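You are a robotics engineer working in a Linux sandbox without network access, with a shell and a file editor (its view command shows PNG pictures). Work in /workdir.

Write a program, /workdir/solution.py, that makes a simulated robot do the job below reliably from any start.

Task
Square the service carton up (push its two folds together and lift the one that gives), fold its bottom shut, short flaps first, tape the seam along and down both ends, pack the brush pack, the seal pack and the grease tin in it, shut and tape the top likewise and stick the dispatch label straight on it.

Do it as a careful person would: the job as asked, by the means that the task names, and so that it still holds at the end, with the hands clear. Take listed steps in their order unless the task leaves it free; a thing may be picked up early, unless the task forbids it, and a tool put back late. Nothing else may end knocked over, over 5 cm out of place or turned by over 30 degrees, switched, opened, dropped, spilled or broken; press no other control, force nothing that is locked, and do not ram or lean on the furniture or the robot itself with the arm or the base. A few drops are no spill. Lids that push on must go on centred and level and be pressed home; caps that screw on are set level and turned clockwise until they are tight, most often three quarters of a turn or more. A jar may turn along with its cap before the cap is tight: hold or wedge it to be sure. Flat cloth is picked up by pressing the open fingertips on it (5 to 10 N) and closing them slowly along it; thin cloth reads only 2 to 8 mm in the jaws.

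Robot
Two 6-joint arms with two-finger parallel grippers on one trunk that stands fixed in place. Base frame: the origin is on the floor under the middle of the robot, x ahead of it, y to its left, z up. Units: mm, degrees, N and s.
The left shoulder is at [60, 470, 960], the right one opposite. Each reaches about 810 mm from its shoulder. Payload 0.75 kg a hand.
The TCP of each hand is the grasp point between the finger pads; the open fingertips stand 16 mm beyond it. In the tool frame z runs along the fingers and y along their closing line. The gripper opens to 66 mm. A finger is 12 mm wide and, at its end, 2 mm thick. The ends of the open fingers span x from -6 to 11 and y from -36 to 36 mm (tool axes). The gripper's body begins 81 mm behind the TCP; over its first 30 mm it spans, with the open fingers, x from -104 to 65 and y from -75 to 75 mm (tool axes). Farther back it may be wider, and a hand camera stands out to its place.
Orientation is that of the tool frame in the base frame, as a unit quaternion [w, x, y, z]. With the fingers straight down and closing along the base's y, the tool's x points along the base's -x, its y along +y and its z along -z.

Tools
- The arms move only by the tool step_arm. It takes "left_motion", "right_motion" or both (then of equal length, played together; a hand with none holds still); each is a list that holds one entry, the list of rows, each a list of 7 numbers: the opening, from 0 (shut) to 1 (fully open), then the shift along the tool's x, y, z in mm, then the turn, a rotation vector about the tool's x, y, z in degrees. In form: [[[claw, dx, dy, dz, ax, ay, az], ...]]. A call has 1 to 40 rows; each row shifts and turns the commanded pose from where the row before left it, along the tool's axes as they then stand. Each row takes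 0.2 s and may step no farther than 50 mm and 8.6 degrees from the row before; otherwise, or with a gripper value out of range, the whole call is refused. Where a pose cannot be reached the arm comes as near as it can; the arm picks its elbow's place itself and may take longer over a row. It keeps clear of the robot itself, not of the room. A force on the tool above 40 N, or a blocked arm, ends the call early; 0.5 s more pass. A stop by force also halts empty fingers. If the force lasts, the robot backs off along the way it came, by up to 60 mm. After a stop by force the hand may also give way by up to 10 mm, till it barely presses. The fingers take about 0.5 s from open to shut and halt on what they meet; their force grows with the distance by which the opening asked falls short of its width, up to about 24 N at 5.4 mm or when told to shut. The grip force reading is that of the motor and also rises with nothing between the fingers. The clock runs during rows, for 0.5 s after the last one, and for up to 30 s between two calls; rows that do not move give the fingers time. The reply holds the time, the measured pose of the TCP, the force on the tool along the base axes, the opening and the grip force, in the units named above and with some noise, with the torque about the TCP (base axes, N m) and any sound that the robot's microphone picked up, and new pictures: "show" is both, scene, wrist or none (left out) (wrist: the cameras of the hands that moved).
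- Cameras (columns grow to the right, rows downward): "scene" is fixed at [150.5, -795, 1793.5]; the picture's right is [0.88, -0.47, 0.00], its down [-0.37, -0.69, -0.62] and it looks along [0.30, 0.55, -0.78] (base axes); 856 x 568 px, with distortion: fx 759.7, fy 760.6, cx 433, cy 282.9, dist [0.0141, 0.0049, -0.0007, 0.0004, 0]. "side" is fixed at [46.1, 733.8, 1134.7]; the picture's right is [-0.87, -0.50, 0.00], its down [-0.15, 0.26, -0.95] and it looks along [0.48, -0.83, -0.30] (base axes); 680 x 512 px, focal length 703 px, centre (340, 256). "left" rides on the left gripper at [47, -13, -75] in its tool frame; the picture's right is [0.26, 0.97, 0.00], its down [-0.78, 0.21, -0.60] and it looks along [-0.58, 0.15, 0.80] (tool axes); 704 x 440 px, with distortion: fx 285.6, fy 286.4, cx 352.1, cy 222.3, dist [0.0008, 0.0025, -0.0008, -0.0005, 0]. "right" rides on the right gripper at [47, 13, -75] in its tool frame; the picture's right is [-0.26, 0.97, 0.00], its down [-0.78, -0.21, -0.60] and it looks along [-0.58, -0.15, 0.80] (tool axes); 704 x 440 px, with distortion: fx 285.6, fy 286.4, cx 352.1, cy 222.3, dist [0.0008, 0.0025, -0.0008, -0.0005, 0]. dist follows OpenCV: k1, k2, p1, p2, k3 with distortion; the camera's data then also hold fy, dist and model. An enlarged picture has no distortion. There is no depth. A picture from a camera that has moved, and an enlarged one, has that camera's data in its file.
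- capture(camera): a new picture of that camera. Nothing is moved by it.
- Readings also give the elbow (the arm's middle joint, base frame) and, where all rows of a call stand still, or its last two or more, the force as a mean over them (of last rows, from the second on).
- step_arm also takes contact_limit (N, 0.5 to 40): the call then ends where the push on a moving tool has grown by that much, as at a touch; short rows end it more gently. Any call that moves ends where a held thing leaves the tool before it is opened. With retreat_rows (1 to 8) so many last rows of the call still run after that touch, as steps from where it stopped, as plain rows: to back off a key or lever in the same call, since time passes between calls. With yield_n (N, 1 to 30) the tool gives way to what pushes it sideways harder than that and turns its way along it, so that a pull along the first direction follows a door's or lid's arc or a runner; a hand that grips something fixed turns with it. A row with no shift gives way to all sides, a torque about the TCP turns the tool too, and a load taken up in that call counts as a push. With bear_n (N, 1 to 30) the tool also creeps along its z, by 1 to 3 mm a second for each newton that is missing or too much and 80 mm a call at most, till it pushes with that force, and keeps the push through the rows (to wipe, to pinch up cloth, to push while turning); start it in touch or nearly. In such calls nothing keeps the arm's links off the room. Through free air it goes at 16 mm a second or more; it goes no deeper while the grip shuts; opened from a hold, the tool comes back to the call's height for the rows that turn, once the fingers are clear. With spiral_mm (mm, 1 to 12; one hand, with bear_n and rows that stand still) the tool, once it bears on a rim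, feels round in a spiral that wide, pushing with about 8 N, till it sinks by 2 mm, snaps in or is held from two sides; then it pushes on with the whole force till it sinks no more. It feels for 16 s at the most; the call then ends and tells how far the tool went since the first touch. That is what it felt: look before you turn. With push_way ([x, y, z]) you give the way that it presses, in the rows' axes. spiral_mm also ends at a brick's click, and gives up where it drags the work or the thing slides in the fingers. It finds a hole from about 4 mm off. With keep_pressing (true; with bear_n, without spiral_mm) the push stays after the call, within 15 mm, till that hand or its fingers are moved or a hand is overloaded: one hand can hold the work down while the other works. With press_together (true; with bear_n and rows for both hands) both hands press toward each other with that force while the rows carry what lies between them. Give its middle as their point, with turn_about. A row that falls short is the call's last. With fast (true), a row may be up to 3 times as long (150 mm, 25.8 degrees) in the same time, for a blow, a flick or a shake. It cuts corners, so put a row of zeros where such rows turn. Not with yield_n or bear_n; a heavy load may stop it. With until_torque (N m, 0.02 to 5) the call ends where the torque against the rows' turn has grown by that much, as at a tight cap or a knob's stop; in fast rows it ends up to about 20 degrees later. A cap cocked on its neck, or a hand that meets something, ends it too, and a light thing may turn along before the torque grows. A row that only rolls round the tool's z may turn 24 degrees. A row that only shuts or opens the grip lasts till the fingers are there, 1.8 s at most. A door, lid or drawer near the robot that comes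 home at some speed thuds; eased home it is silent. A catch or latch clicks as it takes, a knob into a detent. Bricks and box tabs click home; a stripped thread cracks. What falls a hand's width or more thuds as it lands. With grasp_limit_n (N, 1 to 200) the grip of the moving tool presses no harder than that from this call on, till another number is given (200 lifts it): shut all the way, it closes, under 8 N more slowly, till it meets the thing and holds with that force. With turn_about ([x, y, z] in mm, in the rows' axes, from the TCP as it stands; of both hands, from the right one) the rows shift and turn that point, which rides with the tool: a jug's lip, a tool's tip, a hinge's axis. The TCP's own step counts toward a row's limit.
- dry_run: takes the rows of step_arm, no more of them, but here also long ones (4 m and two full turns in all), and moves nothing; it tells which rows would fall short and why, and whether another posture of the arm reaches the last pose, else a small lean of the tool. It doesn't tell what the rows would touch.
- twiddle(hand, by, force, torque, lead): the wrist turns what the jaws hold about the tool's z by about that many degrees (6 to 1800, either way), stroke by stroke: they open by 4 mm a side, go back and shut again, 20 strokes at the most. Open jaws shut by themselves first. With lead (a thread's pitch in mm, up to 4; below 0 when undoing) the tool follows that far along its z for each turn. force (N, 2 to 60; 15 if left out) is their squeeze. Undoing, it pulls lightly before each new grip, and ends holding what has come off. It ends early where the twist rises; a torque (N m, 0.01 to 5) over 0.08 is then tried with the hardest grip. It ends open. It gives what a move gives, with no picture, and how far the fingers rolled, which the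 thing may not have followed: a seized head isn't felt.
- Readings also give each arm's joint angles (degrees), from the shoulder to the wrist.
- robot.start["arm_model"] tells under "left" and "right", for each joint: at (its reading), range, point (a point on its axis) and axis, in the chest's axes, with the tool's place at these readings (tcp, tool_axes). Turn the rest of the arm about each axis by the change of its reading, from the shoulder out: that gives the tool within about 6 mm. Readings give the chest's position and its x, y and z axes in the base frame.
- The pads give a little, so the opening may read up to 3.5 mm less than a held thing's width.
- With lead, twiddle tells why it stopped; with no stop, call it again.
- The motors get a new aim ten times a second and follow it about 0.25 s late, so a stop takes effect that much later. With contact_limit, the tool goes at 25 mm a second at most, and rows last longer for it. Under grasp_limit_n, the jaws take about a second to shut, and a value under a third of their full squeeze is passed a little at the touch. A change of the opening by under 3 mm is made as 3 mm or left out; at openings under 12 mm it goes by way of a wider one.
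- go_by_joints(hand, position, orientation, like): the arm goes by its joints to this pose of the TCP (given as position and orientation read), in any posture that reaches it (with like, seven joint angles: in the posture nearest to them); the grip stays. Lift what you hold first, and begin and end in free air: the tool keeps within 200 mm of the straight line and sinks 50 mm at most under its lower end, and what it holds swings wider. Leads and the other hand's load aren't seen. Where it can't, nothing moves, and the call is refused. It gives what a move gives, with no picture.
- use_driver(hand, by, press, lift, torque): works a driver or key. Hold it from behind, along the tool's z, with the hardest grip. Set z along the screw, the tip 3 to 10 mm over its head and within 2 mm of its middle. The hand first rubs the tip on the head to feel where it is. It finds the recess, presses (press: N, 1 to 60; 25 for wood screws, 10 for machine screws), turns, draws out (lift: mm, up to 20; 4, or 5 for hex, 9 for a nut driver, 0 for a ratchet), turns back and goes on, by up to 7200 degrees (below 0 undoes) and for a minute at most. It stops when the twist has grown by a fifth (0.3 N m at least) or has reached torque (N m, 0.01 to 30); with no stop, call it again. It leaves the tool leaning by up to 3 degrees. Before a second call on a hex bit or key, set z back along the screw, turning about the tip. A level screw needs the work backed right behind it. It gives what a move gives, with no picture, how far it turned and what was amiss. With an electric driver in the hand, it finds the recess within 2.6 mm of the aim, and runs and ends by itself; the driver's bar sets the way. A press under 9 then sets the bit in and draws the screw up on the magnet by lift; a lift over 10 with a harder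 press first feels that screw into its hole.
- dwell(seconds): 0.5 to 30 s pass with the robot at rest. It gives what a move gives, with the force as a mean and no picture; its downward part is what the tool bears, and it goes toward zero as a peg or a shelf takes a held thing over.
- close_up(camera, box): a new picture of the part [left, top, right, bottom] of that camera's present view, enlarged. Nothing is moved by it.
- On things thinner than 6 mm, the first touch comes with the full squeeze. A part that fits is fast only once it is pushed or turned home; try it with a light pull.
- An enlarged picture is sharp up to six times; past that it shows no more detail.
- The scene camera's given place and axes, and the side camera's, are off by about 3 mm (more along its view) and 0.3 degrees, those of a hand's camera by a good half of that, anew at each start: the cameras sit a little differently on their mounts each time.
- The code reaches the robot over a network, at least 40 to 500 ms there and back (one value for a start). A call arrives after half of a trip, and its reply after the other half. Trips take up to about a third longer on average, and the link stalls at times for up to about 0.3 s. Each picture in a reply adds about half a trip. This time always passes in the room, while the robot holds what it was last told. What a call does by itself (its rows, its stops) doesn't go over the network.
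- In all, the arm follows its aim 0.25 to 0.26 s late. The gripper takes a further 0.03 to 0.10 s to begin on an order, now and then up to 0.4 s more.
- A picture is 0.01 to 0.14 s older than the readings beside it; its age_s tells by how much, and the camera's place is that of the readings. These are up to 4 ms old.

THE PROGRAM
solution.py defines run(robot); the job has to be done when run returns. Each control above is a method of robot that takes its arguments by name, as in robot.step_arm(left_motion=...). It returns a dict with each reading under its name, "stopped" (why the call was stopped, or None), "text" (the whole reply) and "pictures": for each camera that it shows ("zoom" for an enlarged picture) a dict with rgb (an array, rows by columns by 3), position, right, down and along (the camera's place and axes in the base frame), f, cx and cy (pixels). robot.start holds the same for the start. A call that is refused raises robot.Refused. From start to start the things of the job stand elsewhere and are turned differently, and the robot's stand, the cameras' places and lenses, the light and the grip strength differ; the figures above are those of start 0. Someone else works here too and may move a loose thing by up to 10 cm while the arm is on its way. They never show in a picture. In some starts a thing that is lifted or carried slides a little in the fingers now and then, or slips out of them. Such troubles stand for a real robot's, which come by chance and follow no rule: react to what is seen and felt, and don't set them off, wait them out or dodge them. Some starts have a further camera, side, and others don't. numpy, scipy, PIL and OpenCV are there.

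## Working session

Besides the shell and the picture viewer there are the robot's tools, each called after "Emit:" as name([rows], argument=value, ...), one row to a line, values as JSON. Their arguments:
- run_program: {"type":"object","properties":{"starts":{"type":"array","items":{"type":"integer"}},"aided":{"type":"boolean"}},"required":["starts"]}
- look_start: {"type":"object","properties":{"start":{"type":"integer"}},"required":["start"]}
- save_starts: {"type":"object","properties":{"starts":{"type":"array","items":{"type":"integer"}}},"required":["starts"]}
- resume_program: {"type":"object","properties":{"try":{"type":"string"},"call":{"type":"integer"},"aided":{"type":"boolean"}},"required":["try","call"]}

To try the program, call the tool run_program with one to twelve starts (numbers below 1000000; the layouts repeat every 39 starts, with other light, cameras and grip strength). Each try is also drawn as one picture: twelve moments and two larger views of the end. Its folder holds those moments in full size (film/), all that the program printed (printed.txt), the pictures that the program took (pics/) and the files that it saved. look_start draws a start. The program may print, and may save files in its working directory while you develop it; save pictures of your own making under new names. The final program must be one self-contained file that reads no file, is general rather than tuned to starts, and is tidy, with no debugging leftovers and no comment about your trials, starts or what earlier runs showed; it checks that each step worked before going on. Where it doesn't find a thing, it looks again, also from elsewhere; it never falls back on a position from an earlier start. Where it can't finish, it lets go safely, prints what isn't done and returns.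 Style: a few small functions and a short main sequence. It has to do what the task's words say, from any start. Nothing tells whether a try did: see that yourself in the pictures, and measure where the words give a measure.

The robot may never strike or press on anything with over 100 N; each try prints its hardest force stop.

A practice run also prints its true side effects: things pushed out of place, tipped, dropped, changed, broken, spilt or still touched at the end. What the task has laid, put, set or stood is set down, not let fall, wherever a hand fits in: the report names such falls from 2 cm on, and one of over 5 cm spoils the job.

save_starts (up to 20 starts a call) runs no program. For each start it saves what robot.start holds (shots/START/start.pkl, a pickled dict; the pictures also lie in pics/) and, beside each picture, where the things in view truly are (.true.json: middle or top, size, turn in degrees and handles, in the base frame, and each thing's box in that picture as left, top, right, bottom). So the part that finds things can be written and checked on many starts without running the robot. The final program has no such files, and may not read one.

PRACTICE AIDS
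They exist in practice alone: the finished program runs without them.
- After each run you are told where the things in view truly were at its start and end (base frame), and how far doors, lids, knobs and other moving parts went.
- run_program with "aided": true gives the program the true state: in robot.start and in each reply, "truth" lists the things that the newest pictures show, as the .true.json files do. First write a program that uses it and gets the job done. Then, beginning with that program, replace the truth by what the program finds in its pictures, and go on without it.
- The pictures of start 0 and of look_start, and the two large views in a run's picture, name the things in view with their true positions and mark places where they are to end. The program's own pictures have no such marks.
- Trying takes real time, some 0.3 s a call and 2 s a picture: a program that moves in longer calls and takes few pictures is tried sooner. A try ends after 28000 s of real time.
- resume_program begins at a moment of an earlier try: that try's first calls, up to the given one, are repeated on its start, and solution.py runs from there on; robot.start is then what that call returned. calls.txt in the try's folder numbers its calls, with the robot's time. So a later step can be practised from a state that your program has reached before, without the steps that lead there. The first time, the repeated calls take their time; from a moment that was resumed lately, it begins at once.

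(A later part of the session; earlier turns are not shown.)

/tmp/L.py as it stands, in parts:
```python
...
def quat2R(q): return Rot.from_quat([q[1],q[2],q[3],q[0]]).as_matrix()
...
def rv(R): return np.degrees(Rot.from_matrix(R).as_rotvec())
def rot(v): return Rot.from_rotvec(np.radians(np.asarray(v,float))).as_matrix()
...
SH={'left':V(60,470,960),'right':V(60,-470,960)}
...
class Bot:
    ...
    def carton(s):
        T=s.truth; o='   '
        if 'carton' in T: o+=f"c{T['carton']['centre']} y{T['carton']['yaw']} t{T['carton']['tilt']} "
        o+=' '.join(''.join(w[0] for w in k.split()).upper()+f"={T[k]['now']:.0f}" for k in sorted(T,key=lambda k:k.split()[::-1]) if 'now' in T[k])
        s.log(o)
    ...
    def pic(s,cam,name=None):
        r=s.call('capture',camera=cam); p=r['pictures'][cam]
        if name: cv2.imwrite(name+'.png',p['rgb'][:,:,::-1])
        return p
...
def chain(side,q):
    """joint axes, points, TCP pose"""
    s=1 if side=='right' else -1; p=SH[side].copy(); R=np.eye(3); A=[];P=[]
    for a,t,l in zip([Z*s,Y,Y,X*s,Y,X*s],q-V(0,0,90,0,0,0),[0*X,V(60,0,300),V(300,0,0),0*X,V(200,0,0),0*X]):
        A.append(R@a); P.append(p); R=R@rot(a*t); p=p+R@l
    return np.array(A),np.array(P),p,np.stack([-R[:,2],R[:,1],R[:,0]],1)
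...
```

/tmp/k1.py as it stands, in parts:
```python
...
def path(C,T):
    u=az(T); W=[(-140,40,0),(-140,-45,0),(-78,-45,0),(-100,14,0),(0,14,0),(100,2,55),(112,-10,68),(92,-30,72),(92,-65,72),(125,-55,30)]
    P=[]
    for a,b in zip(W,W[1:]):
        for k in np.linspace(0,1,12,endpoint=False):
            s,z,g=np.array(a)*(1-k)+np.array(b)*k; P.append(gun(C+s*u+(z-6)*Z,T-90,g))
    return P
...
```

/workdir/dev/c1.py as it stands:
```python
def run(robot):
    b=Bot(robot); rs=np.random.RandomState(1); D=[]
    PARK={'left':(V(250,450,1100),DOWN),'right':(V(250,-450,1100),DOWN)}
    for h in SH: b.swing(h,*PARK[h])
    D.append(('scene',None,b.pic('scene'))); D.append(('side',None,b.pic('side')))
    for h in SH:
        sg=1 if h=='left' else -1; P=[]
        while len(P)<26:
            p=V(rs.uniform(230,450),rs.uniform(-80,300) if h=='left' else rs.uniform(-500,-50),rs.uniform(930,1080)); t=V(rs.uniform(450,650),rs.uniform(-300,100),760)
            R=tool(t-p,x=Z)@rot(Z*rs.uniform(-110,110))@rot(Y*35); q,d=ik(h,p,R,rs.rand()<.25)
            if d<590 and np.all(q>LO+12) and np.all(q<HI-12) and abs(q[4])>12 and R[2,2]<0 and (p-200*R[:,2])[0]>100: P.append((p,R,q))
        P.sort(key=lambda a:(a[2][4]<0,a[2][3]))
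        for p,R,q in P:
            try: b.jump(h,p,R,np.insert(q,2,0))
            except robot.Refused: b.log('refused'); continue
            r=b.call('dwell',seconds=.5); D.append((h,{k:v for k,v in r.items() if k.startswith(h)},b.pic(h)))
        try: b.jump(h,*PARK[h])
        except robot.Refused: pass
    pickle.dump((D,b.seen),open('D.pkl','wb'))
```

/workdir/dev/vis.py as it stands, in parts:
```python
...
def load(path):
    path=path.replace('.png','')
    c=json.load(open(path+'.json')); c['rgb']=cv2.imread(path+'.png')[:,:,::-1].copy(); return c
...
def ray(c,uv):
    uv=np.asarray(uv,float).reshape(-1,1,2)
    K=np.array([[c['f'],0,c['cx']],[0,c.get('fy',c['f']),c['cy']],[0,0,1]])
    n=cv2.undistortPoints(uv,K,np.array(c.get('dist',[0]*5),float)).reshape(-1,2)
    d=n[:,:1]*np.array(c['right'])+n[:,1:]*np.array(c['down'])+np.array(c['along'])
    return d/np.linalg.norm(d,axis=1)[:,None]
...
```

Emit:
run_program(starts=[0,3,21], aided=true)

```text
start 0: the program ran to its end; ended at 196 s after 162 calls; force stops 0; side effects: none; picture: runs/060_start0/film.png
truly, at the start (base frame, mm): service carton middle [490.0, -75.0, 742.0], turned -90.0 degrees; brush pack middle [547.0, 288.0, 755.0], turned 131.0 degrees; service carton inside top [445.0, -75.0, 818.0], turned -90.0 degrees; seal pack middle [437.0, 189.0, 753.0], turned -103.0 degrees; grease tin middle [390.0, 94.0, 757.0], turned -34.0 degrees; dispatch label middle [540.0, 150.0, 815.0], turned -90.0 degrees; label feeder middle [566.0, 150.0, 777.0], turned -90.0 degrees; service carton left bottom flap middle [405.0, -40.0, 748.0], turned to 0.0 degrees (shut 90.0, open 0.0); service carton front bottom flap middle [401.0, -75.0, 742.0], turned to 0.0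 degrees (shut 90.0, open 0.0); service carton left wall middle [490.0, -40.0, 748.0], turned to 2.0 degrees (shut 90.0, open 0.0); service carton back bottom flap middle [401.0, -225.0, 751.0], turned to 0.0 degrees (shut 90.0, open 0.0); service carton right bottom flap middle [405.0, -260.0, 744.0], turned to -0.0 degrees (shut 90.0, open 0.0); service carton left top flap middle [575.0, -40.0, 748.0], turned to 0.0 degrees (shut 90.0, open 0.0); service carton back wall middle [490.0, -225.0, 751.0], turned to 178.0 degrees (shut 90.0, open 0.0); service carton front top flap middle [579.0, -75.0, 742.0], turned to 0.0 degrees (shut 90.0, open 0.0); service carton right wall middle [490.0, -260.0, 744.0], turned to 2.0 degrees (shut 90.0, open 0.0)
truly, at the end (base frame, mm): service carton middle [490.0, -75.0, 742.0], turned -90.0 degrees; brush pack middle [547.0, 288.0, 755.0], turned 131.0 degrees; service carton inside top [445.0, -75.0, 818.0], turned -90.0 degrees; seal pack middle [437.0, 189.0, 753.0], turned -103.0 degrees; grease tin middle [390.0, 94.0, 757.0], turned -34.0 degrees; dispatch label middle [540.0, 150.0, 815.0], turned -90.0 degrees; red tape gun middle [484.0, -456.0, 769.0], turned 10.0 degrees; service carton right bottom flap middle [405.0, -260.0, 744.0], turned to -0.0 degrees (shut 90.0, open 0.0); service carton back bottom flap middle [401.0, -225.0, 751.0], turned to 0.0 degrees (shut 90.0, open 0.0)
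truly, parts that move: service carton left bottom flap turns from 90 (shut) to 0 (open) degrees: 0 at the start, 0 to 0 on the way, 0 at the end; service carton front bottom flap turns from 90 (shut) to 0 (open) degrees: 0 at the start, 0 to 0 on the way, 0 at the end; service carton left wall turns from 90 (shut) to 0 (open) degrees: 2 at the start, 2 to 2 on the way, 2 at the end; service carton back bottom flap turns from 90 (shut) to 0 (open) degrees: 0 at the start, 0 to 0 on the way, 0 at the end; service carton right bottom flap turns from 90 (shut) to 0 (open) degrees: -0 at the start, -0 to -0 on the way, -0 at the end; service carton left top flap turns from 90 (shut) to 0 (open) degrees: 0 at the start, 0 to 0 on the way, 0 at the end; service carton back wall turns from 90 (shut) to 0 (open) degrees: 178 at the start, 178 to 178 on the way, 178 at the end; service carton front top flap turns from 90 (shut) to 0 (open) degrees: 0 at the start, 0 to 0 on the way, 0 at the end

start 3: the program ran to its end; ended at 180 s after 162 calls; force stops 0; side effects: none; picture: runs/060_start3/film.png
truly, at the start (base frame, mm): service carton middle [480.0, -162.0, 742.0], turned -79.0 degrees; brush pack middle [378.0, 35.0, 755.0], turned -43.0 degrees; service carton inside top [437.0, -171.0, 818.0], turned -79.0 degrees; seal pack middle [435.0, 185.0, 753.0], turned 82.0 degrees; grease tin middle [547.0, 266.0, 757.0], turned 74.0 degrees; dispatch label middle [544.0, 84.0, 815.0], turned -70.0 degrees; service carton left bottom flap middle [390.0, -144.0, 748.0], turned to 0.0 degrees (shut 90.0, open 0.0); service carton front bottom flap middle [393.0, -179.0, 742.0], turned to 0.0 degrees (shut 90.0, open 0.0); service carton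 left wall middle [474.0, -128.0, 748.0], turned to 2.0 degrees (shut 90.0, open 0.0); service carton back bottom flap middle [422.0, -326.0, 751.0], turned to 0.0 degrees (shut 90.0, open 0.0); label feeder middle [569.0, 93.0, 777.0], turned -70.0 degrees; service carton left top flap middle [557.0, -111.0, 748.0], turned to 0.0 degrees (shut 90.0, open 0.0); service carton right bottom flap middle [433.0, -360.0, 744.0], turned to -0.0 degrees (shut 90.0, open 0.0); service carton back wall middle [509.0, -309.0, 751.0], turned to 178.0 degrees (shut 90.0, open 0.0); service carton front top flap middle [568.0, -145.0, 742.0], turned to 0.0 degrees (shut 90.0, open 0.0); service carton right wall middle [516.0, -344.0, 744.0], turned to 2.0 degrees (shut 90.0, open 0.0)
truly, at the end (base frame, mm): brush pack middle [378.0, 35.0, 755.0], turned -43.0 degrees; service carton inside top [437.0, -171.0, 818.0], turned -79.0 degrees; seal pack middle [435.0, 185.0, 753.0], turned 82.0 degrees; grease tin middle [547.0, 266.0, 757.0], turned 74.0 degrees; dispatch label middle [544.0, 84.0, 815.0], turned -70.0 degrees; service carton back bottom flap middle [422.0, -326.0, 751.0], turned to 0.0 degrees (shut 90.0, open 0.0); service carton right bottom flap middle [433.0, -360.0, 744.0], turned to -0.0 degrees (shut 90.0, open 0.0)
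truly, parts that move: service carton left bottom flap turns from 90 (shut) to 0 (open) degrees: 0 at the start, 0 to 0 on the way, 0 at the end; service carton front bottom flap turns from 90 (shut) to 0 (open) degrees: 0 at the start, 0 to 0 on the way, 0 at the end; service carton left wall turns from 90 (shut) to 0 (open) degrees: 2 at the start, 2 to 2 on the way, 2 at the end; service carton back bottom flap turns from 90 (shut) to 0 (open) degrees: 0 at the start, 0 to 0 on the way, 0 at the end; service carton left top flap turns from 90 (shut) to 0 (open) degrees: 0 at the start, 0 to 0 on the way, 0 at the end; service carton right bottom flap turns from 90 (shut) to 0 (open) degrees: -0 at the start, -0 to -0 on the way, -0 at the end; service carton back wall turns from 90 (shut) to 0 (open) degrees: 178 at the start, 178 to 178 on the way, 178 at the end; service carton front top flap turns from 90 (shut) to 0 (open) degrees: 0 at the start, 0 to 0 on the way, 0 at the end

start 21: the program ran to its end; ended at 190 s after 162 calls; force stops 0; side effects: none; picture: runs/060_start21/film.png
truly, at the start (base frame, mm): service carton middle [401.0, -198.0, 742.0], turned -94.0 degrees; brush pack middle [335.0, 25.0, 755.0], turned 84.0 degrees; service carton inside top [357.0, -194.0, 818.0], turned -94.0 degrees; seal pack middle [298.0, 150.0, 753.0], turned -2.0 degrees; grease tin middle [403.0, 251.0, 757.0], turned 136.0 degrees; dispatch label middle [494.0, 96.0, 815.0], turned -110.0 degrees; label feeder middle [518.0, 88.0, 777.0], turned -110.0 degrees; service carton left bottom flap middle [319.0, -156.0, 748.0], turned to 0.0 degrees (shut 90.0, open 0.0); service carton front bottom flap middle [313.0, -191.0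, 742.0], turned to 0.0 degrees (shut 90.0, open 0.0); service carton left wall middle [404.0, -163.0, 748.0], turned to 2.0 degrees (shut 90.0, open 0.0); service carton back bottom flap middle [301.0, -340.0, 751.0], turned to 0.0 degrees (shut 90.0, open 0.0); service carton back wall middle [390.0, -347.0, 751.0], turned to 178.0 degrees (shut 90.0, open 0.0); service carton left top flap middle [489.0, -169.0, 748.0], turned to 0.0 degrees (shut 90.0, open 0.0); service carton front top flap middle [490.0, -205.0, 742.0], turned to 0.0 degrees (shut 90.0, open 0.0); service carton right bottom flap middle [302.0, -376.0, 744.0], turned to -0.0 degrees (shut 90.0, open 0.0); service carton right wall middle [387.0, -382.0, 744.0], turned to 2.0 degrees (shut 90.0, open 0.0)
truly, at the end (base frame, mm): service carton middle [401.0, -198.0, 742.0], turned -94.0 degrees; brush pack middle [335.0, 25.0, 755.0], turned 84.0 degrees; service carton inside top [357.0, -194.0, 818.0], turned -94.0 degrees; seal pack middle [298.0, 150.0, 753.0], turned -2.0 degrees; grease tin middle [403.0, 251.0, 757.0], turned 136.0 degrees; dispatch label middle [494.0, 96.0, 815.0], turned -110.0 degrees; service carton right bottom flap middle [302.0, -376.0, 744.0], turned to -0.0 degrees (shut 90.0, open 0.0); service carton back bottom flap middle [301.0, -340.0, 751.0], turned to 0.0 degrees (shut 90.0, open 0.0); service carton right wall middle [387.0, -382.0, 744.0], turned to 2.0 degrees (shut 90.0, open 0.0); red tape gun middle [412.0, -542.0, 769.0], turned 19.0 degrees; service carton back wall middle [390.0, -347.0, 751.0], turned to 178.0 degrees (shut 90.0, open 0.0); service carton back top flap middle [478.0, -354.0, 751.0], turned to 0.0 degrees (shut 90.0, open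 0.0); service carton front bottom flap middle [313.0, -191.0, 742.0], turned to 0.0 degrees (shut 90.0, open 0.0)
truly, parts that move: service carton left bottom flap turns from 90 (shut) to 0 (open) degrees: 0 at the start, 0 to 0 on the way, 0 at the end; service carton front bottom flap turns from 90 (shut) to 0 (open) degrees: 0 at the start, 0 to 0 on the way, 0 at the end; service carton left wall turns from 90 (shut) to 0 (open) degrees: 2 at the start, 2 to 2 on the way, 2 at the end; service carton back bottom flap turns from 90 (shut) to 0 (open) degrees: 0 at the start, 0 to 0 on the way, 0 at the end; service carton back wall turns from 90 (shut) to 0 (open) degrees: 178 at the start, 178 to 178 on the way, 178 at the end; service carton left top flap turns from 90 (shut) to 0 (open) degrees: 0 at the start, 0 to 0 on the way, 0 at the end; service carton front top flap turns from 90 (shut) to 0 (open) degrees: 0 at the start, 0 to 0 on the way, 0 at the end; service carton right bottom flap turns from 90 (shut) to 0 (open) degrees: -0 at the start, -0 to -0 on the way, -0 at the end
```

```bash
cd /workdir; for d in runs/060*; do grep -c refused $d/log.txt; ls -la $d/D.pkl; done; nproc; python3 -c "import cv2,scipy;print(cv2.__version__,scipy.__version__)"
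```

```text
0
-rw-r--r-- 1 agent agent 50878258 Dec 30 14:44 runs/060_start0/D.pkl
0
-rw-r--r-- 1 agent agent 50878258 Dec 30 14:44 runs/060_start21/D.pkl
0
-rw-r--r-- 1 agent agent 50878271 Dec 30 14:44 runs/060_start3/D.pkl
2
4.12.0 1.16.1
```

```bash
cd /workdir; cat > dev/ba.py <<'E'
import sys,pickle,os; sys.path.insert(0,'/tmp'); sys.path.insert(0,'/workdir/dev')
from L import *
from vis import ray
from scipy.optimize import least_squares
def tracks(run):
    fn=f'/tmp/tr_{os.path.basename(run)}.pkl'
    D,seen=pickle.load(open(run+'/D.pkl','rb'))
    if os.path.exists(fn): return D,seen,pickle.load(open(fn,'rb'))
    S=cv2.SIFT_create(1500,contrastThreshold=.02); F=[]
    for h,r,c in D:
        g=cv2.cvtColor(c['rgb'],cv2.COLOR_RGB2GRAY); m=(cv2.erode(g,np.ones((3,3)))>0)&(cv2.blur(g,(9,9))>55)
        k,d=S.detectAndCompute(g,m.astype(np.uint8)); d=np.sqrt(d/d.sum(1,keepdims=True)); w=ray(c,[x.pt for x in k]); F.append((w,d))
    M=[]; bf=cv2.BFMatcher()
    for i in range(len(D)):
        for j in range(i):
            m=np.array([(a.queryIdx,a.trainIdx) for a,b in bf.knnMatch(F[i][1],F[j][1],2) if a.distance<.72*b.distance])
            if len(m)<12: continue
            ci,cj=D[i][2],D[j][2]; Ri,Rj=[np.stack([c['right'],c['down'],c['along']],1) for c in(ci,cj)]
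            a,b=F[i][0][m[:,0]],F[j][0][m[:,1]]; t=ci['position']-cj['position']; n=np.cross(t,a); n/=np.linalg.norm(n,axis=1)[:,None]; ok=np.abs((n*b).sum(1))<.12
            if ok.sum()<12 or np.linalg.norm(t)<40: continue
            a,b=a[ok]@Ri,b[ok]@Rj; E,inl=cv2.findEssentialMat(a[:,:2]/a[:,2:],b[:,:2]/b[:,2:],np.eye(3),cv2.RANSAC,.999,.003)
            if inl is None or inl.sum()<12: continue
            k=np.where(inl.ravel())[0]; np.random.shuffle(k)
            for x in k[:25]: M.append((i,j,*a[x],*b[x]))
    M=np.array(M); pickle.dump(M,open(fn,'wb')); return D,seen,M
def grav(h,q):
    A,P,p,R=chain(h,q); m=[(.8,(P[1]+P[2])/2),(.6,(P[2]+P[4])/2),(.9,P[4]+.45*(p-P[4]))]; t=np.zeros(6)
    for k in range(6):
        for i,(mm,c) in enumerate(m):
            if k<=(1,3,5)[i]: t[k]+=A[k]@np.cross(c-P[k],-9.81*mm*Z)/1000
    return t
def resid(M,Rs,ps):
    i,j=M[:,0].astype(int),M[:,1].astype(int); a=np.einsum('nij,nj->ni',Rs[i],M[:,2:5]); b=np.einsum('nij,nj->ni',Rs[j],M[:,5:8]); t=ps[i]-ps[j]
    na,nb=np.cross(t,a),np.cross(t,b); return 286*(na*b).sum(1)/np.sqrt((na**2).sum(1)+(nb**2).sum(1))
if __name__=='__main__':
  for run in sys.argv[1:]:
    D,seen,M=tracks(run); n=len(D); print(run,len(M),np.bincount(M[:,:2].astype(int).ravel(),minlength=n)[:6])
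    R0=np.array([np.stack([c['right'],c['down'],c['along']],1) for h,r,c in D]); p0=np.array([c['position'] for h,r,c in D]); K={}
    for k,(h,r,c) in enumerate(D):
        if r: q=np.delete(r[h+'_joint angles'],2); K[k]=(h,q,*chain(h,q),grav(h,q))
    def model(x):
        Rs=R0.copy(); ps=p0.copy()
        for k in(0,1): Rs[k]=rot(x[6*k:6*k+3])@R0[k]; ps[k]=p0[k]+x[6*k+3:6*k+6]
        for k,(h,q,A,P,p,R,t) in K.items():
            y=x[12+30*(h=='right'):][:30]; dq=y[:6]+y[6:12]*t+y[12:18]*np.tanh(t/.05)
            w=dq@A+R@y[18:21]+y[24:27]; d=np.radians(dq)@np.cross(A,p0[k]-P)+R@y[21:24]+np.cross(np.radians(y[24:27]),p0[k]-SH[h])+y[27:30]
            Rs[k]=rot(w)@R0[k]; ps[k]=p0[k]+d
        return Rs,ps
    e=1e-3
    for name,off,sag,bl,base in(('none',e,e,e,e),('offsets',2,e,e,e),('+sag',2,1,e,e),('+backlash',2,1,1,e),('+base',2,1,1,1)):
        sd=np.r_[[.2]*3,[2]*3,[.2]*3,[2]*3,*[np.r_[[off]*6,[sag]*6,[bl]*6,[.12]*3,[1.2]*3,[.5*base]*3,[3*base]*3]]*2]
        r=least_squares(lambda z:np.r_[resid(M,*model(z*sd)),z*2],np.zeros(72),loss='cauchy',f_scale=1,max_nfev=40); x=r.x*sd; e_=np.abs(r.fun[:len(M)])
        print(name,'med %.2f p80 %.2f'%(np.median(e_),np.percentile(e_,80)))
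        if name in('+sag','+backlash','+base'):
            for y in(x[12:42],x[42:]): print('    off',y[:6].round(2).tolist(),'sag',y[6:12].round(2).tolist(),'bl',y[12:18].round(2).tolist(),*(['base',y[24:].round(1).tolist()] if base>e else []))
E
OMP_NUM_THREADS=1 timeout 560 python3 dev/ba.py runs/060_start0 runs/060_start3 2>&1 | cut -c1-220
```

```text
runs/060_start0 16512 [1008  640  830  789  724  719]
none med 0.27 p80 0.60
offsets med 0.21 p80 0.49
+sag med 0.21 p80 0.48
    off [-1.22, -0.21, 0.16, 1.13, 0.7, -0.8] sag [0.0, 0.0, -0.02, -0.13, -0.06, -0.0] bl [0.0, 0.0, 0.0, -0.0, -0.0, -0.0]
    off [-0.69, -0.61, 0.01, 4.27, -2.57, 0.65] sag [0.0, 0.04, -0.01, 0.07, 0.09, -0.0] bl [-0.0, -0.0, -0.0, 0.0, 0.0, -0.0]
+backlash med 0.20 p80 0.47
    off [-1.23, -0.15, 0.11, 1.12, 0.7, -0.8] sag [-0.0, 0.0, -0.01, -0.13, -0.02, -0.0] bl [-0.0, -0.04, 0.03, -0.0, -0.03, -0.0]
    off [-0.7, -0.53, 0.03, 4.27, -2.57, 0.64] sag [-0.0, 0.05, -0.01, 0.04, 0.05, -0.0] bl [-0.0, -0.11, 0.01, 0.02, 0.03, -0.0]
+base med 0.19 p80 0.46
    off [-1.51, 0.08, 0.01, 1.13, 0.69, -0.78] sag [0.0, -0.0, -0.0, -0.03, 0.01, 0.0] bl [0.0, 0.02, 0.0, -0.0, -0.02, -0.0] base [-0.1, -1.8, 0.0, 8.1, 0.1, 0.1]
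    off [0.01, -0.52, 0.01, 4.27, -2.57, 0.6] sag [-0.0, 0.04, -0.0, 0.04, 0.0, 0.0] bl [-0.0, -0.11, 0.0, -0.0, 0.02, -0.0] base [0.3, -1.5, 0.0, 17.2, -5.6, -0.8]
runs/060_start3 20204 [836 293 891 835 763 772]
none med 0.21 p80 0.46
offsets med 0.19 p80 0.44
+sag med 0.19 p80 0.43
    off [-0.47, 0.11, 0.22, 0.49, -1.3, 0.61] sag [-0.0, 0.0, -0.0, -0.04, -0.02, -0.0] bl [-0.0, 0.0, -0.0, -0.0, -0.0, 0.0]
    off [0.57, 0.33, -0.14, -0.77, -2.12, -2.91] sag [-0.0, 0.01, -0.01, 0.07, 0.04, 0.0] bl [-0.0, 0.0, -0.0, -0.0, -0.0, 0.0]
+backlash med 0.19 p80 0.42
    off [-0.46, 0.07, 0.19, 0.49, -1.3, 0.61] sag [-0.0, 0.0, -0.0, -0.02, -0.01, 0.0] bl [-0.0, 0.02, 0.05, -0.02, -0.01, -0.0]
    off [0.57, 0.25, -0.1, -0.77, -2.12, -2.91] sag [-0.0, 0.01, -0.01, 0.12, 0.06, 0.0] bl [-0.0, 0.06, -0.03, -0.04, -0.02, -0.0]
+base med 0.18 p80 0.42
    off [-0.42, 0.14, 0.17, 0.5, -1.3, 0.62] sag [0.0, 0.0, 0.0, 0.01, -0.0, 0.0] bl [-0.0, 0.03, 0.04, -0.02, -0.01, -0.0] base [-0.1, -0.9, 0.0, -0.1, -0.3, -1.0]
    off [0.48, 0.2, -0.08, -0.77, -2.12, -2.91] sag [-0.0, 0.01, -0.01, 0.07, 0.05, -0.0] bl [-0.0, 0.05, -0.02, -0.02, -0.03, -0.0] base [-0.1, -0.7, 0.0, -0.2, 0.4, 1.2]
```

```bash
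cd /workdir
python3 - <<'E'
import pickle,json,sys,numpy as np
sys.path.insert(0,'/tmp'); from L import *
E=[];CH=[];AX=[];ZZ=set();sz=set()
for s in range(39):
    S=pickle.load(open(f'shots/{s}/start.pkl','rb')); CH.append(S['chest position']); AX.append(rv(np.array(S['chest axes']).T))
    for h in SH:
        q=np.delete(S['arm_model'][h]['at'],2); p,R=chain(h,q)[2:]; E.append(np.r_[p-S[h+'_position'],rv(R@quat2R(S[h+'_orientation']).T)])
    for t in json.load(open(f'shots/{s}/pics/000_scene.true.json'))['things']:
        if t['name'] in('service carton','brush pack','seal pack','grease tin','dispatch label','label feeder'): sz.add((t['name'],tuple(t['size']),t['centre'][2]))
np.set_printoptions(precision=2)
print(np.min(CH,0),np.max(CH,0),np.abs(AX).max(0)); E=np.array(E); print(E.mean(0),E.std(0)); print(sorted(sz))
print([k for k in S.keys()]); print(S['left_joint angles'],S['left_orientation'])
print(sorted({(round(pickle.load(open(f'shots/{s}/start.pkl','rb'))['pictures']['left']['f'])) for s in range(39)}))
for s in range(0,39,5):
    S=pickle.load(open(f'shots/{s}/start.pkl','rb')); c=S['pictures']['left']; R=quat2R(S['left_orientation']); print(s,S['left_position'],S['right_position'],R.T@(c['position']-S['left_position']),R.T@c['along'])
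E
```

```text
[ -0.2  -0.2 959.8] [  0.2   0.2 960.2] [0.   0.   0.01]
[ 0.21  0.05 -0.35 -0.01  0.05  0.01] [0.1  0.33 0.13 0.05 0.05 0.05]
[('brush pack', (80.0, 45.0, 30.0), 755.0), ('dispatch label', (76.0, 114.0, 0.0), 815.0), ('grease tin', (50.0, 50.0, 34.0), 757.0), ('label feeder', (120.0, 118.0, 75.0), 777.0), ('seal pack', (70.0, 52.0, 26.0), 753.0), ('service carton', (220.0, 101.0, 4.0), 742.0)]
['stopped', 'text', 'time_s', 'left_position', 'left_orientation', 'left_wrist_force', 'left_moment', 'left_width', 'left_grasp_force', 'left_joint angles', 'left_elbow', 'right_position', 'right_orientation', 'right_wrist_force', 'right_moment', 'right_width', 'right_grasp_force', 'right_joint angles', 'right_elbow', 'chest position', 'chest axes', 'pictures', 'arm_model']
[50.4, 8.7, 0.0, 76.2, 0.0, 95.7, 50.2] [-0.003, 0.001, 1.0, 0.004]
[286]
0 [366.0, 201.6, 992.9] [269.5, -107.6, 1072.8] [ 45.79 -12.08 -76.13] [-0.58  0.15  0.8 ]
5 [335.8, 112.6, 1050.0] [334.4, -116.5, 1017.0] [ 47.58 -12.03 -75.85] [-0.58  0.15  0.8 ]
10 [346.0, 74.3, 991.6] [429.7, -297.3, 994.0] [ 46.89 -11.78 -76.07] [-0.58  0.15  0.8 ]
15 [355.8, 220.4, 1045.0] [342.4, -88.4, 1006.2] [ 47.99 -12.48 -76.22] [-0.58  0.15  0.8 ]
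20 [324.6, 142.0, 1020.0] [331.9, -124.3, 1049.4] [ 46.51 -11.09 -76.07] [-0.58  0.15  0.8 ]
25 [342.6, 89.5, 990.0] [316.7, -158.4, 1030.4] [ 45.88 -12.33 -76.06] [-0.58  0.15  0.8 ]
30 [325.6, 138.6, 990.9] [304.6, -180.3, 1074.7] [ 47.53 -13.33 -76.05] [-0.57  0.15  0.8 ]
35 [420.2, 238.6, 1009.7] [324.1, -142.1, 1030.2] [ 46.41 -12.19 -75.73] [-0.58  0.15  0.8 ]
```

```bash
mkdir -p /workdir/src; cd /workdir/src; cat > a_kin.py <<'E'
"""Erect, tape, pack, close and label the service carton."""
import itertools

import cv2
import numpy as np
from scipy.optimize import least_squares
from scipy.spatial.transform import Rotation

X, Y, Z = np.eye(3)
TABLE = 740.0


class Failed(Exception):
    """A step did not work and cannot be put right."""


# ---------------------------------------------------------------- geometry

def V(*a):
    return np.array(a, float)


def norm(v):
    return float(np.linalg.norm(v))


def unit(v):
    return v / norm(v)


def rot(v):
    return Rotation.from_rotvec(v, degrees=True).as_matrix()


def rotvec(R):
    return Rotation.from_matrix(R).as_rotvec(degrees=True)


def cs(a):
    return np.cos(np.radians(a)), np.sin(np.radians(a))


def az(a):
    return V(*cs(a), 0)


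def bearing(v):
    return np.degrees(np.arctan2(v[1], v[0]))


def wrap(a, period=360):
    return (a + period / 2) % period - period / 2


def aim(a, tilt):
    """Direction that leans from straight down toward the bearing a."""
    c, s = cs(tilt)
    return s * az(a) - c * Z


def tool(z, x=None, y=None):
    """Tool axes with the fingers along z, and x or y as near as possible to what is given."""
    z = unit(z)
    x = unit(np.cross(y, z) if x is None else x - z * (z @ x))
    return np.stack([x, np.cross(z, x), z], 1)


def tip(p, R, y=0):
    """Hand pose that puts the fingertip (y mm off the middle) at p."""
    return p - R @ V(2, y, 16), R


# ---------------------------------------------------------------- arm kinematics

SHOULDER = {"left": V(60, 470, 960), "right": V(60, -470, 960)}
LOW, HIGH = V(-175, -104, 2, -175, -105, -175), V(175, 70, 178, 175, 126, 175)
STIFFNESS = V(150, 250, 300, 79, 70, 10.4)      # N m / rad
FRICTION = V(.25, .85, .5, .25, .3, .25)        # degrees by which a moving joint trails
LINKS = [0 * X, V(60, 0, 300), 300 * X, 0 * X, 200 * X, 0 * X]


def chain(side, q):
    """Joint axes, joint points, and the pose of the TCP."""
    s = 1 if side == "right" else -1
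    own = np.array([s * Z, Y, Y, s * X, Y, s * X])
    p, R, axes, points = SHOULDER[side], np.eye(3), [], []
    for a, turn, link in zip(own, rot(own * (q - V(0, 0, 90, 0, 0, 0))[:, None]), LINKS):
        axes.append(R @ a)
        points.append(p)
        R = R @ turn
        p = p + R @ link
    return np.array(axes), np.array(points), p, np.stack([-R[:, 2], R[:, 1], R[:, 0]], 1)


def fk(side, q):
    return chain(side, q)[2:]


def ik(side, p, R, flip=False):
    """Joint angles for a pose; flip picks the wrist posture that is bent upward."""
    w = p - 200 * R[:, 2] - SHOULDER[side]
    bend = np.arccos(np.clip((w @ w - 305.9 ** 2 - 300 ** 2) / (2 * 305.9 * 300), -1, 1))
    lean = np.arctan2(norm(w[:2]), w[2]) - np.arctan2(300 * np.sin(bend), 305.9 + 300 * np.cos(bend))
    shoulder, elbow = np.degrees(lean) - 11.31, np.degrees(bend) + 11.31
    M = (rot(Z * bearing(w)) @ rot(Y * (shoulder + elbow - 90))).T @ np.stack([R[:, 2], R[:, 1], -R[:, 0]], 1)
    roll, pitch, twist = np.degrees([np.arctan2(M[1, 0], -M[2, 0]), np.arccos(np.clip(M[0, 0], -1, 1)),
                                     np.arctan2(M[0, 1], M[0, 2])])
    if flip:
        roll, pitch, twist = wrap(roll + 180), -pitch, wrap(twist + 180)
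    s = 1 if side == "right" else -1
    return V(s * bearing(w), shoulder, elbow, s * roll, pitch, s * twist)


def ik_near(side, p, R, q0):
    both = [q0 + wrap(ik(side, p, R, flip) - q0) for flip in (False, True)]
    return min(both, key=lambda q: np.abs(q - q0).sum())


def slack(q):
    """Degrees left to the nearest joint limit or to the stretched elbow."""
    return min((q - LOW).min(), (HIGH - q).min(), q[2] - 22)


def shifted(side, q, offset, p, R):
    """Where a frame on the hand truly is when the joints read q but stand at q + offset."""
    (p0, R0), (p1, R1) = fk(side, q), fk(side, q + offset)
    M = R1 @ R0.T
    return p1 + M @ (p - p0), M @ R


E
cat > b_cam.py <<'E'
# ---------------------------------------------------------------- cameras

class View:
    """A picture with its camera; q holds the joint readings if it rides on a hand."""

    def __init__(self, name, pic, q=None):
        self.name, self.q, self.rgb = name, q, np.ascontiguousarray(pic["rgb"])
        self.K = np.array([[pic["f"], 0, pic["cx"]], [0, pic.get("fy", pic["f"]), pic["cy"]], [0, 0, 1]])
        self.dist = V(*pic.get("dist", [0] * 5))
        self.given = V(*pic["position"]), np.stack([pic["right"], pic["down"], pic["along"]], 1)
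        self.p, self.R = self.given

    def correct(self, errors):
        """errors[name]: turn (3) and shift (3) of the camera on its mount, then the arm's joint offsets."""
        (p, R), e = self.given, errors[self.name]
        p, R = p + R @ e[3:6], R @ rot(e[:3])
        self.p, self.R = (p, R) if self.q is None else shifted(self.name, self.q, e[6:], p, R)
        return self

    def project(self, P):
        d = (P - self.p) @ self.R
        z = np.maximum(d[..., 2], 1)
        x, y = np.clip(d[..., 0] / z, -3, 3), np.clip(d[..., 1] / z, -3, 3)
        k1, k2, p1, p2, k3 = self.dist
        r = np.minimum(x * x + y * y, 2.5)
        s = 1 + r * (k1 + r * (k2 + r * k3))
        x, y = x * s + 2 * p1 * x * y + p2 * (r + 2 * x * x), y * s + p1 * (r + 2 * y * y) + 2 * p2 * x * y
        return np.stack([x * self.K[0, 0] + self.K[0, 2], y * self.K[1, 1] + self.K[1, 2]], -1)

    def rays(self, uv):
        """Directions of pixels in the camera's own axes."""
        n = cv2.undistortPoints(np.float64(uv).reshape(-1, 1, 2), self.K, self.dist).reshape(-1, 2)
        return np.c_[n, np.ones(len(n))]

    def on_plane(self, uv, z):
        d = self.rays(uv) @ self.R.T
        return self.p + d * (z - self.p[2]) / d[:, 2:]


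def match_features(views):
    """Rows (view i, view j, ray in i, ray in j) of points that two views share."""
    sift, found, rows = cv2.SIFT_create(1200, contrastThreshold=.02), [], []
    for v in views:
        grey = cv2.cvtColor(v.rgb, cv2.COLOR_RGB2GRAY)
        lit = cv2.blur(grey, (9, 9)) > .33 * np.percentile(grey, 85)
        points, d = sift.detectAndCompute(grey, lit.astype(np.uint8))
        found.append((v.rays([k.pt for k in points]), np.sqrt(d / d.sum(1, keepdims=True))))
    for i, j in itertools.combinations(range(len(views)), 2):
        pairs = cv2.BFMatcher().knnMatch(found[i][1], found[j][1], 2)
        m = np.array([(a.queryIdx, a.trainIdx) for a, b in pairs if a.distance < .72 * b.distance])
        if len(m) < 15 or norm(views[i].p - views[j].p) < 40:
            continue
        a, b = found[i][0][m[:, 0]], found[j][0][m[:, 1]]
        good = cv2.findEssentialMat(a[:, :2], b[:, :2], np.eye(3), cv2.RANSAC, .999, .003)[1]
        good = np.flatnonzero(good) if good is not None else []
        if len(good) >= 15:
            rows += [(i, j, *a[k], *b[k]) for k in good[::len(good) // 30 + 1]]
    return np.array(rows)


def calibrate(views):
    """Joint offsets and camera mount errors that make the rays to shared points meet."""
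    m = match_features(views)
    if len(m) < 300:
        raise Failed("the cameras see too little to calibrate the arms")
    i, j = m[:, :2].T.astype(int)
    hand = [.12] * 3 + [1.2] * 3 + [.7, .5, .5, 2.5, 2.5, 2.5]
    spread = V(*hand, *hand, *[.25] * 3, 2.5, 2.5, 5)

    def errors(x):
        return dict(zip(("left", "right", "scene"), np.split(x * spread, [12, 24])))

    def residual(x, scale):
        e = errors(x)
        p, R = map(np.array, zip(*[(v.correct(e).p, v.R) for v in views]))
        a, b = np.einsum("nij,nj->ni", R[i], m[:, 2:5]), np.einsum("nij,nj->ni", R[j], m[:, 5:])
        na, nb = np.cross(p[i] - p[j], a), np.cross(p[i] - p[j], b)
        r = 286 * (na * b).sum(1) / np.sqrt((na * na + nb * nb).sum(1)) / scale
        return np.r_[np.sign(r) * np.sqrt(np.log1p(r * r)) * .7, x]

    x = np.zeros(len(spread))
    for scale in (8, 2, .6):
        x = least_squares(residual, x, args=(scale,), max_nfev=15).x
    return errors(x)


E
cat > /workdir/dev/caltest.py <<'E'
import pickle,sys,time
exec(open('/workdir/src/a_kin.py').read()+open('/workdir/src/b_cam.py').read())
np.set_printoptions(precision=2,suppress=True,linewidth=200)
def labelerr(views,t):
    a=az(t['yaw']); b=np.cross(Z,a); C=V(*t['centre']); P=np.array([C+i*38*a+j*57*b for i in(-1,1) for j in(-1,1)]); out={}
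    for v in views:
        uv=v.project(P)
        if uv.min()<8 or (uv[:,0]>v.rgb.shape[1]-8).any() or (uv[:,1]>v.rgb.shape[0]-8).any(): continue
        G=np.stack(np.meshgrid(np.arange(-60,60,.5),np.arange(-75,75,.5)),-1); W=C+G[...,:1]*a+G[...,1:]*b; m=v.project(W).astype(np.float32)
        im=cv2.remap(v.rgb,m[...,0],m[...,1],cv2.INTER_LINEAR)[...,2].astype(float); hi=np.percentile(im,85)
        pr=im[-130:-60].mean(0); w=pr>hi*.55; pc=im[:,60:75].mean(1); w2=pc>hi*.62
        x0,x1=np.flatnonzero(w)[[0,-1]]*.5-60 if w.any() else (0,0); y1=np.flatnonzero(w2)[-1]*.5-75 if w2.any() else 0
        if abs(x1-x0-76)<3: out.setdefault(v.name,[]).append(((x0+x1)/2,y1-57))
    return {k:(len(e),np.median(e,0),np.std(e,0)) for k,e in out.items()}
for run in sys.argv[1:]:
    D,seen=pickle.load(open(run+'/D.pkl','rb'))
    views=[View(h,c,None if r is None else np.delete(r[h+'_joint angles'],2)) for h,r,c in D if h!='side']
    print(run,'raw',labelerr(views,seen['dispatch label']))
    for sub in(views[:1]+views[1::3],views[:1]+views[2::3],views[:1]+views[3::4]):
        t=time.time(); e=calibrate(sub); [v.correct(e) for v in views]
        print(len(sub),'%.0fs'%(time.time()-t),e['left'][6:],e['right'][6:]); print('    ',labelerr(views,seen['dispatch label']))
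E
cd /workdir; OMP_NUM_THREADS=1 python3 dev/caltest.py runs/060_start0 runs/060_start3 runs/060_start21 | sed 's/array//g' | cut -c1-230
```

```text
runs/060_start0 raw {'left': (10, ([  2.88, -10.25]), ([ 8.55, 39.51])), 'right': (2, ([ 2.25, 17.5 ]), ([3.25, 0.  ]))}
19 6s [-1.38 -0.19  0.15  1.11  0.69 -0.82] [-0.64  0.04 -0.44  4.28 -2.53  0.65]
     {'scene': (1, ([-11.75,   7.  ]), ([0., 0.])), 'left': (16, ([-7.75,  6.5 ]), ([3.81, 2.81])), 'right': (13, ([-9.75,  6.  ]), ([0.94, 7.62]))}
18 6s [-1.45 -0.41  0.29  1.18  0.67 -0.87] [-0.52 -0.35 -0.19  4.2  -2.64  0.58]
     {'scene': (1, ([-14.,   6.]), ([0., 0.])), 'left': (15, ([-8.25,  7.5 ]), ([1.26, 1.25])), 'right': (14, ([-12.25,   5.25]), ([1.7 , 7.12]))}
14 4s [-1.22 -0.23  0.15  1.1   0.69 -0.77] [-0.72 -0.3  -0.08  4.22 -2.63  0.49]
     {'scene': (1, ([-10.,   6.]), ([0., 0.])), 'left': (15, ([-5.75,  5.5 ]), ([0.95, 1.16])), 'right': (15, ([-8.25,  5.  ]), ([1.  , 6.92]))}
runs/060_start3 raw {'scene': (1, ([-9.5,  3. ]), ([0., 0.])), 'left': (11, ([ 6.5, -3.5]), ([ 7.86, 35.39])), 'right': (4, ([  5.75, -18.  ]), ([16.01, 23.91]))}
19 6s [-0.55  0.27  0.13  0.51 -1.29  0.59] [ 0.57  0.47 -0.3  -0.79 -2.08 -2.86]
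     {'scene': (1, ([1.75, 4.  ]), ([0., 0.])), 'left': (18, ([-1.62,  4.  ]), ([1.22, 2.28])), 'right': (17, ([1. , 4.5]), ([0.89, 3.28]))}
18 6s [-0.47  0.06  0.25  0.51 -1.29  0.62] [ 0.63  0.35 -0.16 -0.78 -2.13 -2.92]
     {'scene': (1, ([0.25, 3.5 ]), ([0., 0.])), 'left': (18, ([-0.5,  4. ]), ([0.69, 2.32])), 'right': (17, ([0.25, 3.5 ]), ([0.73, 2.88]))}
14 4s [-0.47  0.05  0.25  0.51 -1.28  0.63] [ 0.5   0.32 -0.15 -0.77 -2.13 -2.98]
     {'scene': (1, ([1.25, 4.  ]), ([0., 0.])), 'left': (18, ([-0.38,  4.  ]), ([0.78, 2.36])), 'right': (18, ([1.25, 4.  ]), ([0.67, 3.23]))}
runs/060_start21 raw {'scene': (1, ([2.75, 4.  ]), ([0., 0.])), 'left': (5, ([ 17., -57.]), ([11.29, 37.55])), 'right': (2, ([-8.5 , 15.75]), ([13.75,  0.75]))}
19 6s [ 0.2   0.27 -0.43  2.23 -1.19 -3.37] [-1.97 -0.03  0.03  2.71  3.2   5.52]
     {'scene': (1, ([6., 1.]), ([0., 0.])), 'left': (20, ([6.25, 3.  ]), ([6.41, 3.24])), 'right': (6, ([6.25, 4.25]), ([ 1.29, 10.57]))}
18 6s [ 0.27  0.2  -0.38  2.21 -1.19 -3.39] [-1.83 -0.15  0.23  2.72  3.2   5.58]
     {'scene': (1, ([7. , 0.5]), ([0., 0.])), 'left': (18, ([7.25, 3.  ]), ([0.54, 0.51])), 'right': (8, ([6.75, 2.25]), ([1.16, 9.84]))}
14 4s [ 0.14  0.21 -0.37  2.2  -1.19 -3.35] [-1.92 -0.02  0.03  2.7   3.18  5.42]
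     {'scene': (1, ([5.75, 1.  ]), ([0., 0.])), 'left': (19, ([5.75, 3.  ]), ([6.47, 3.34])), 'right': (9, ([6.5, 3.5]), ([1.21, 9.23]))}
```

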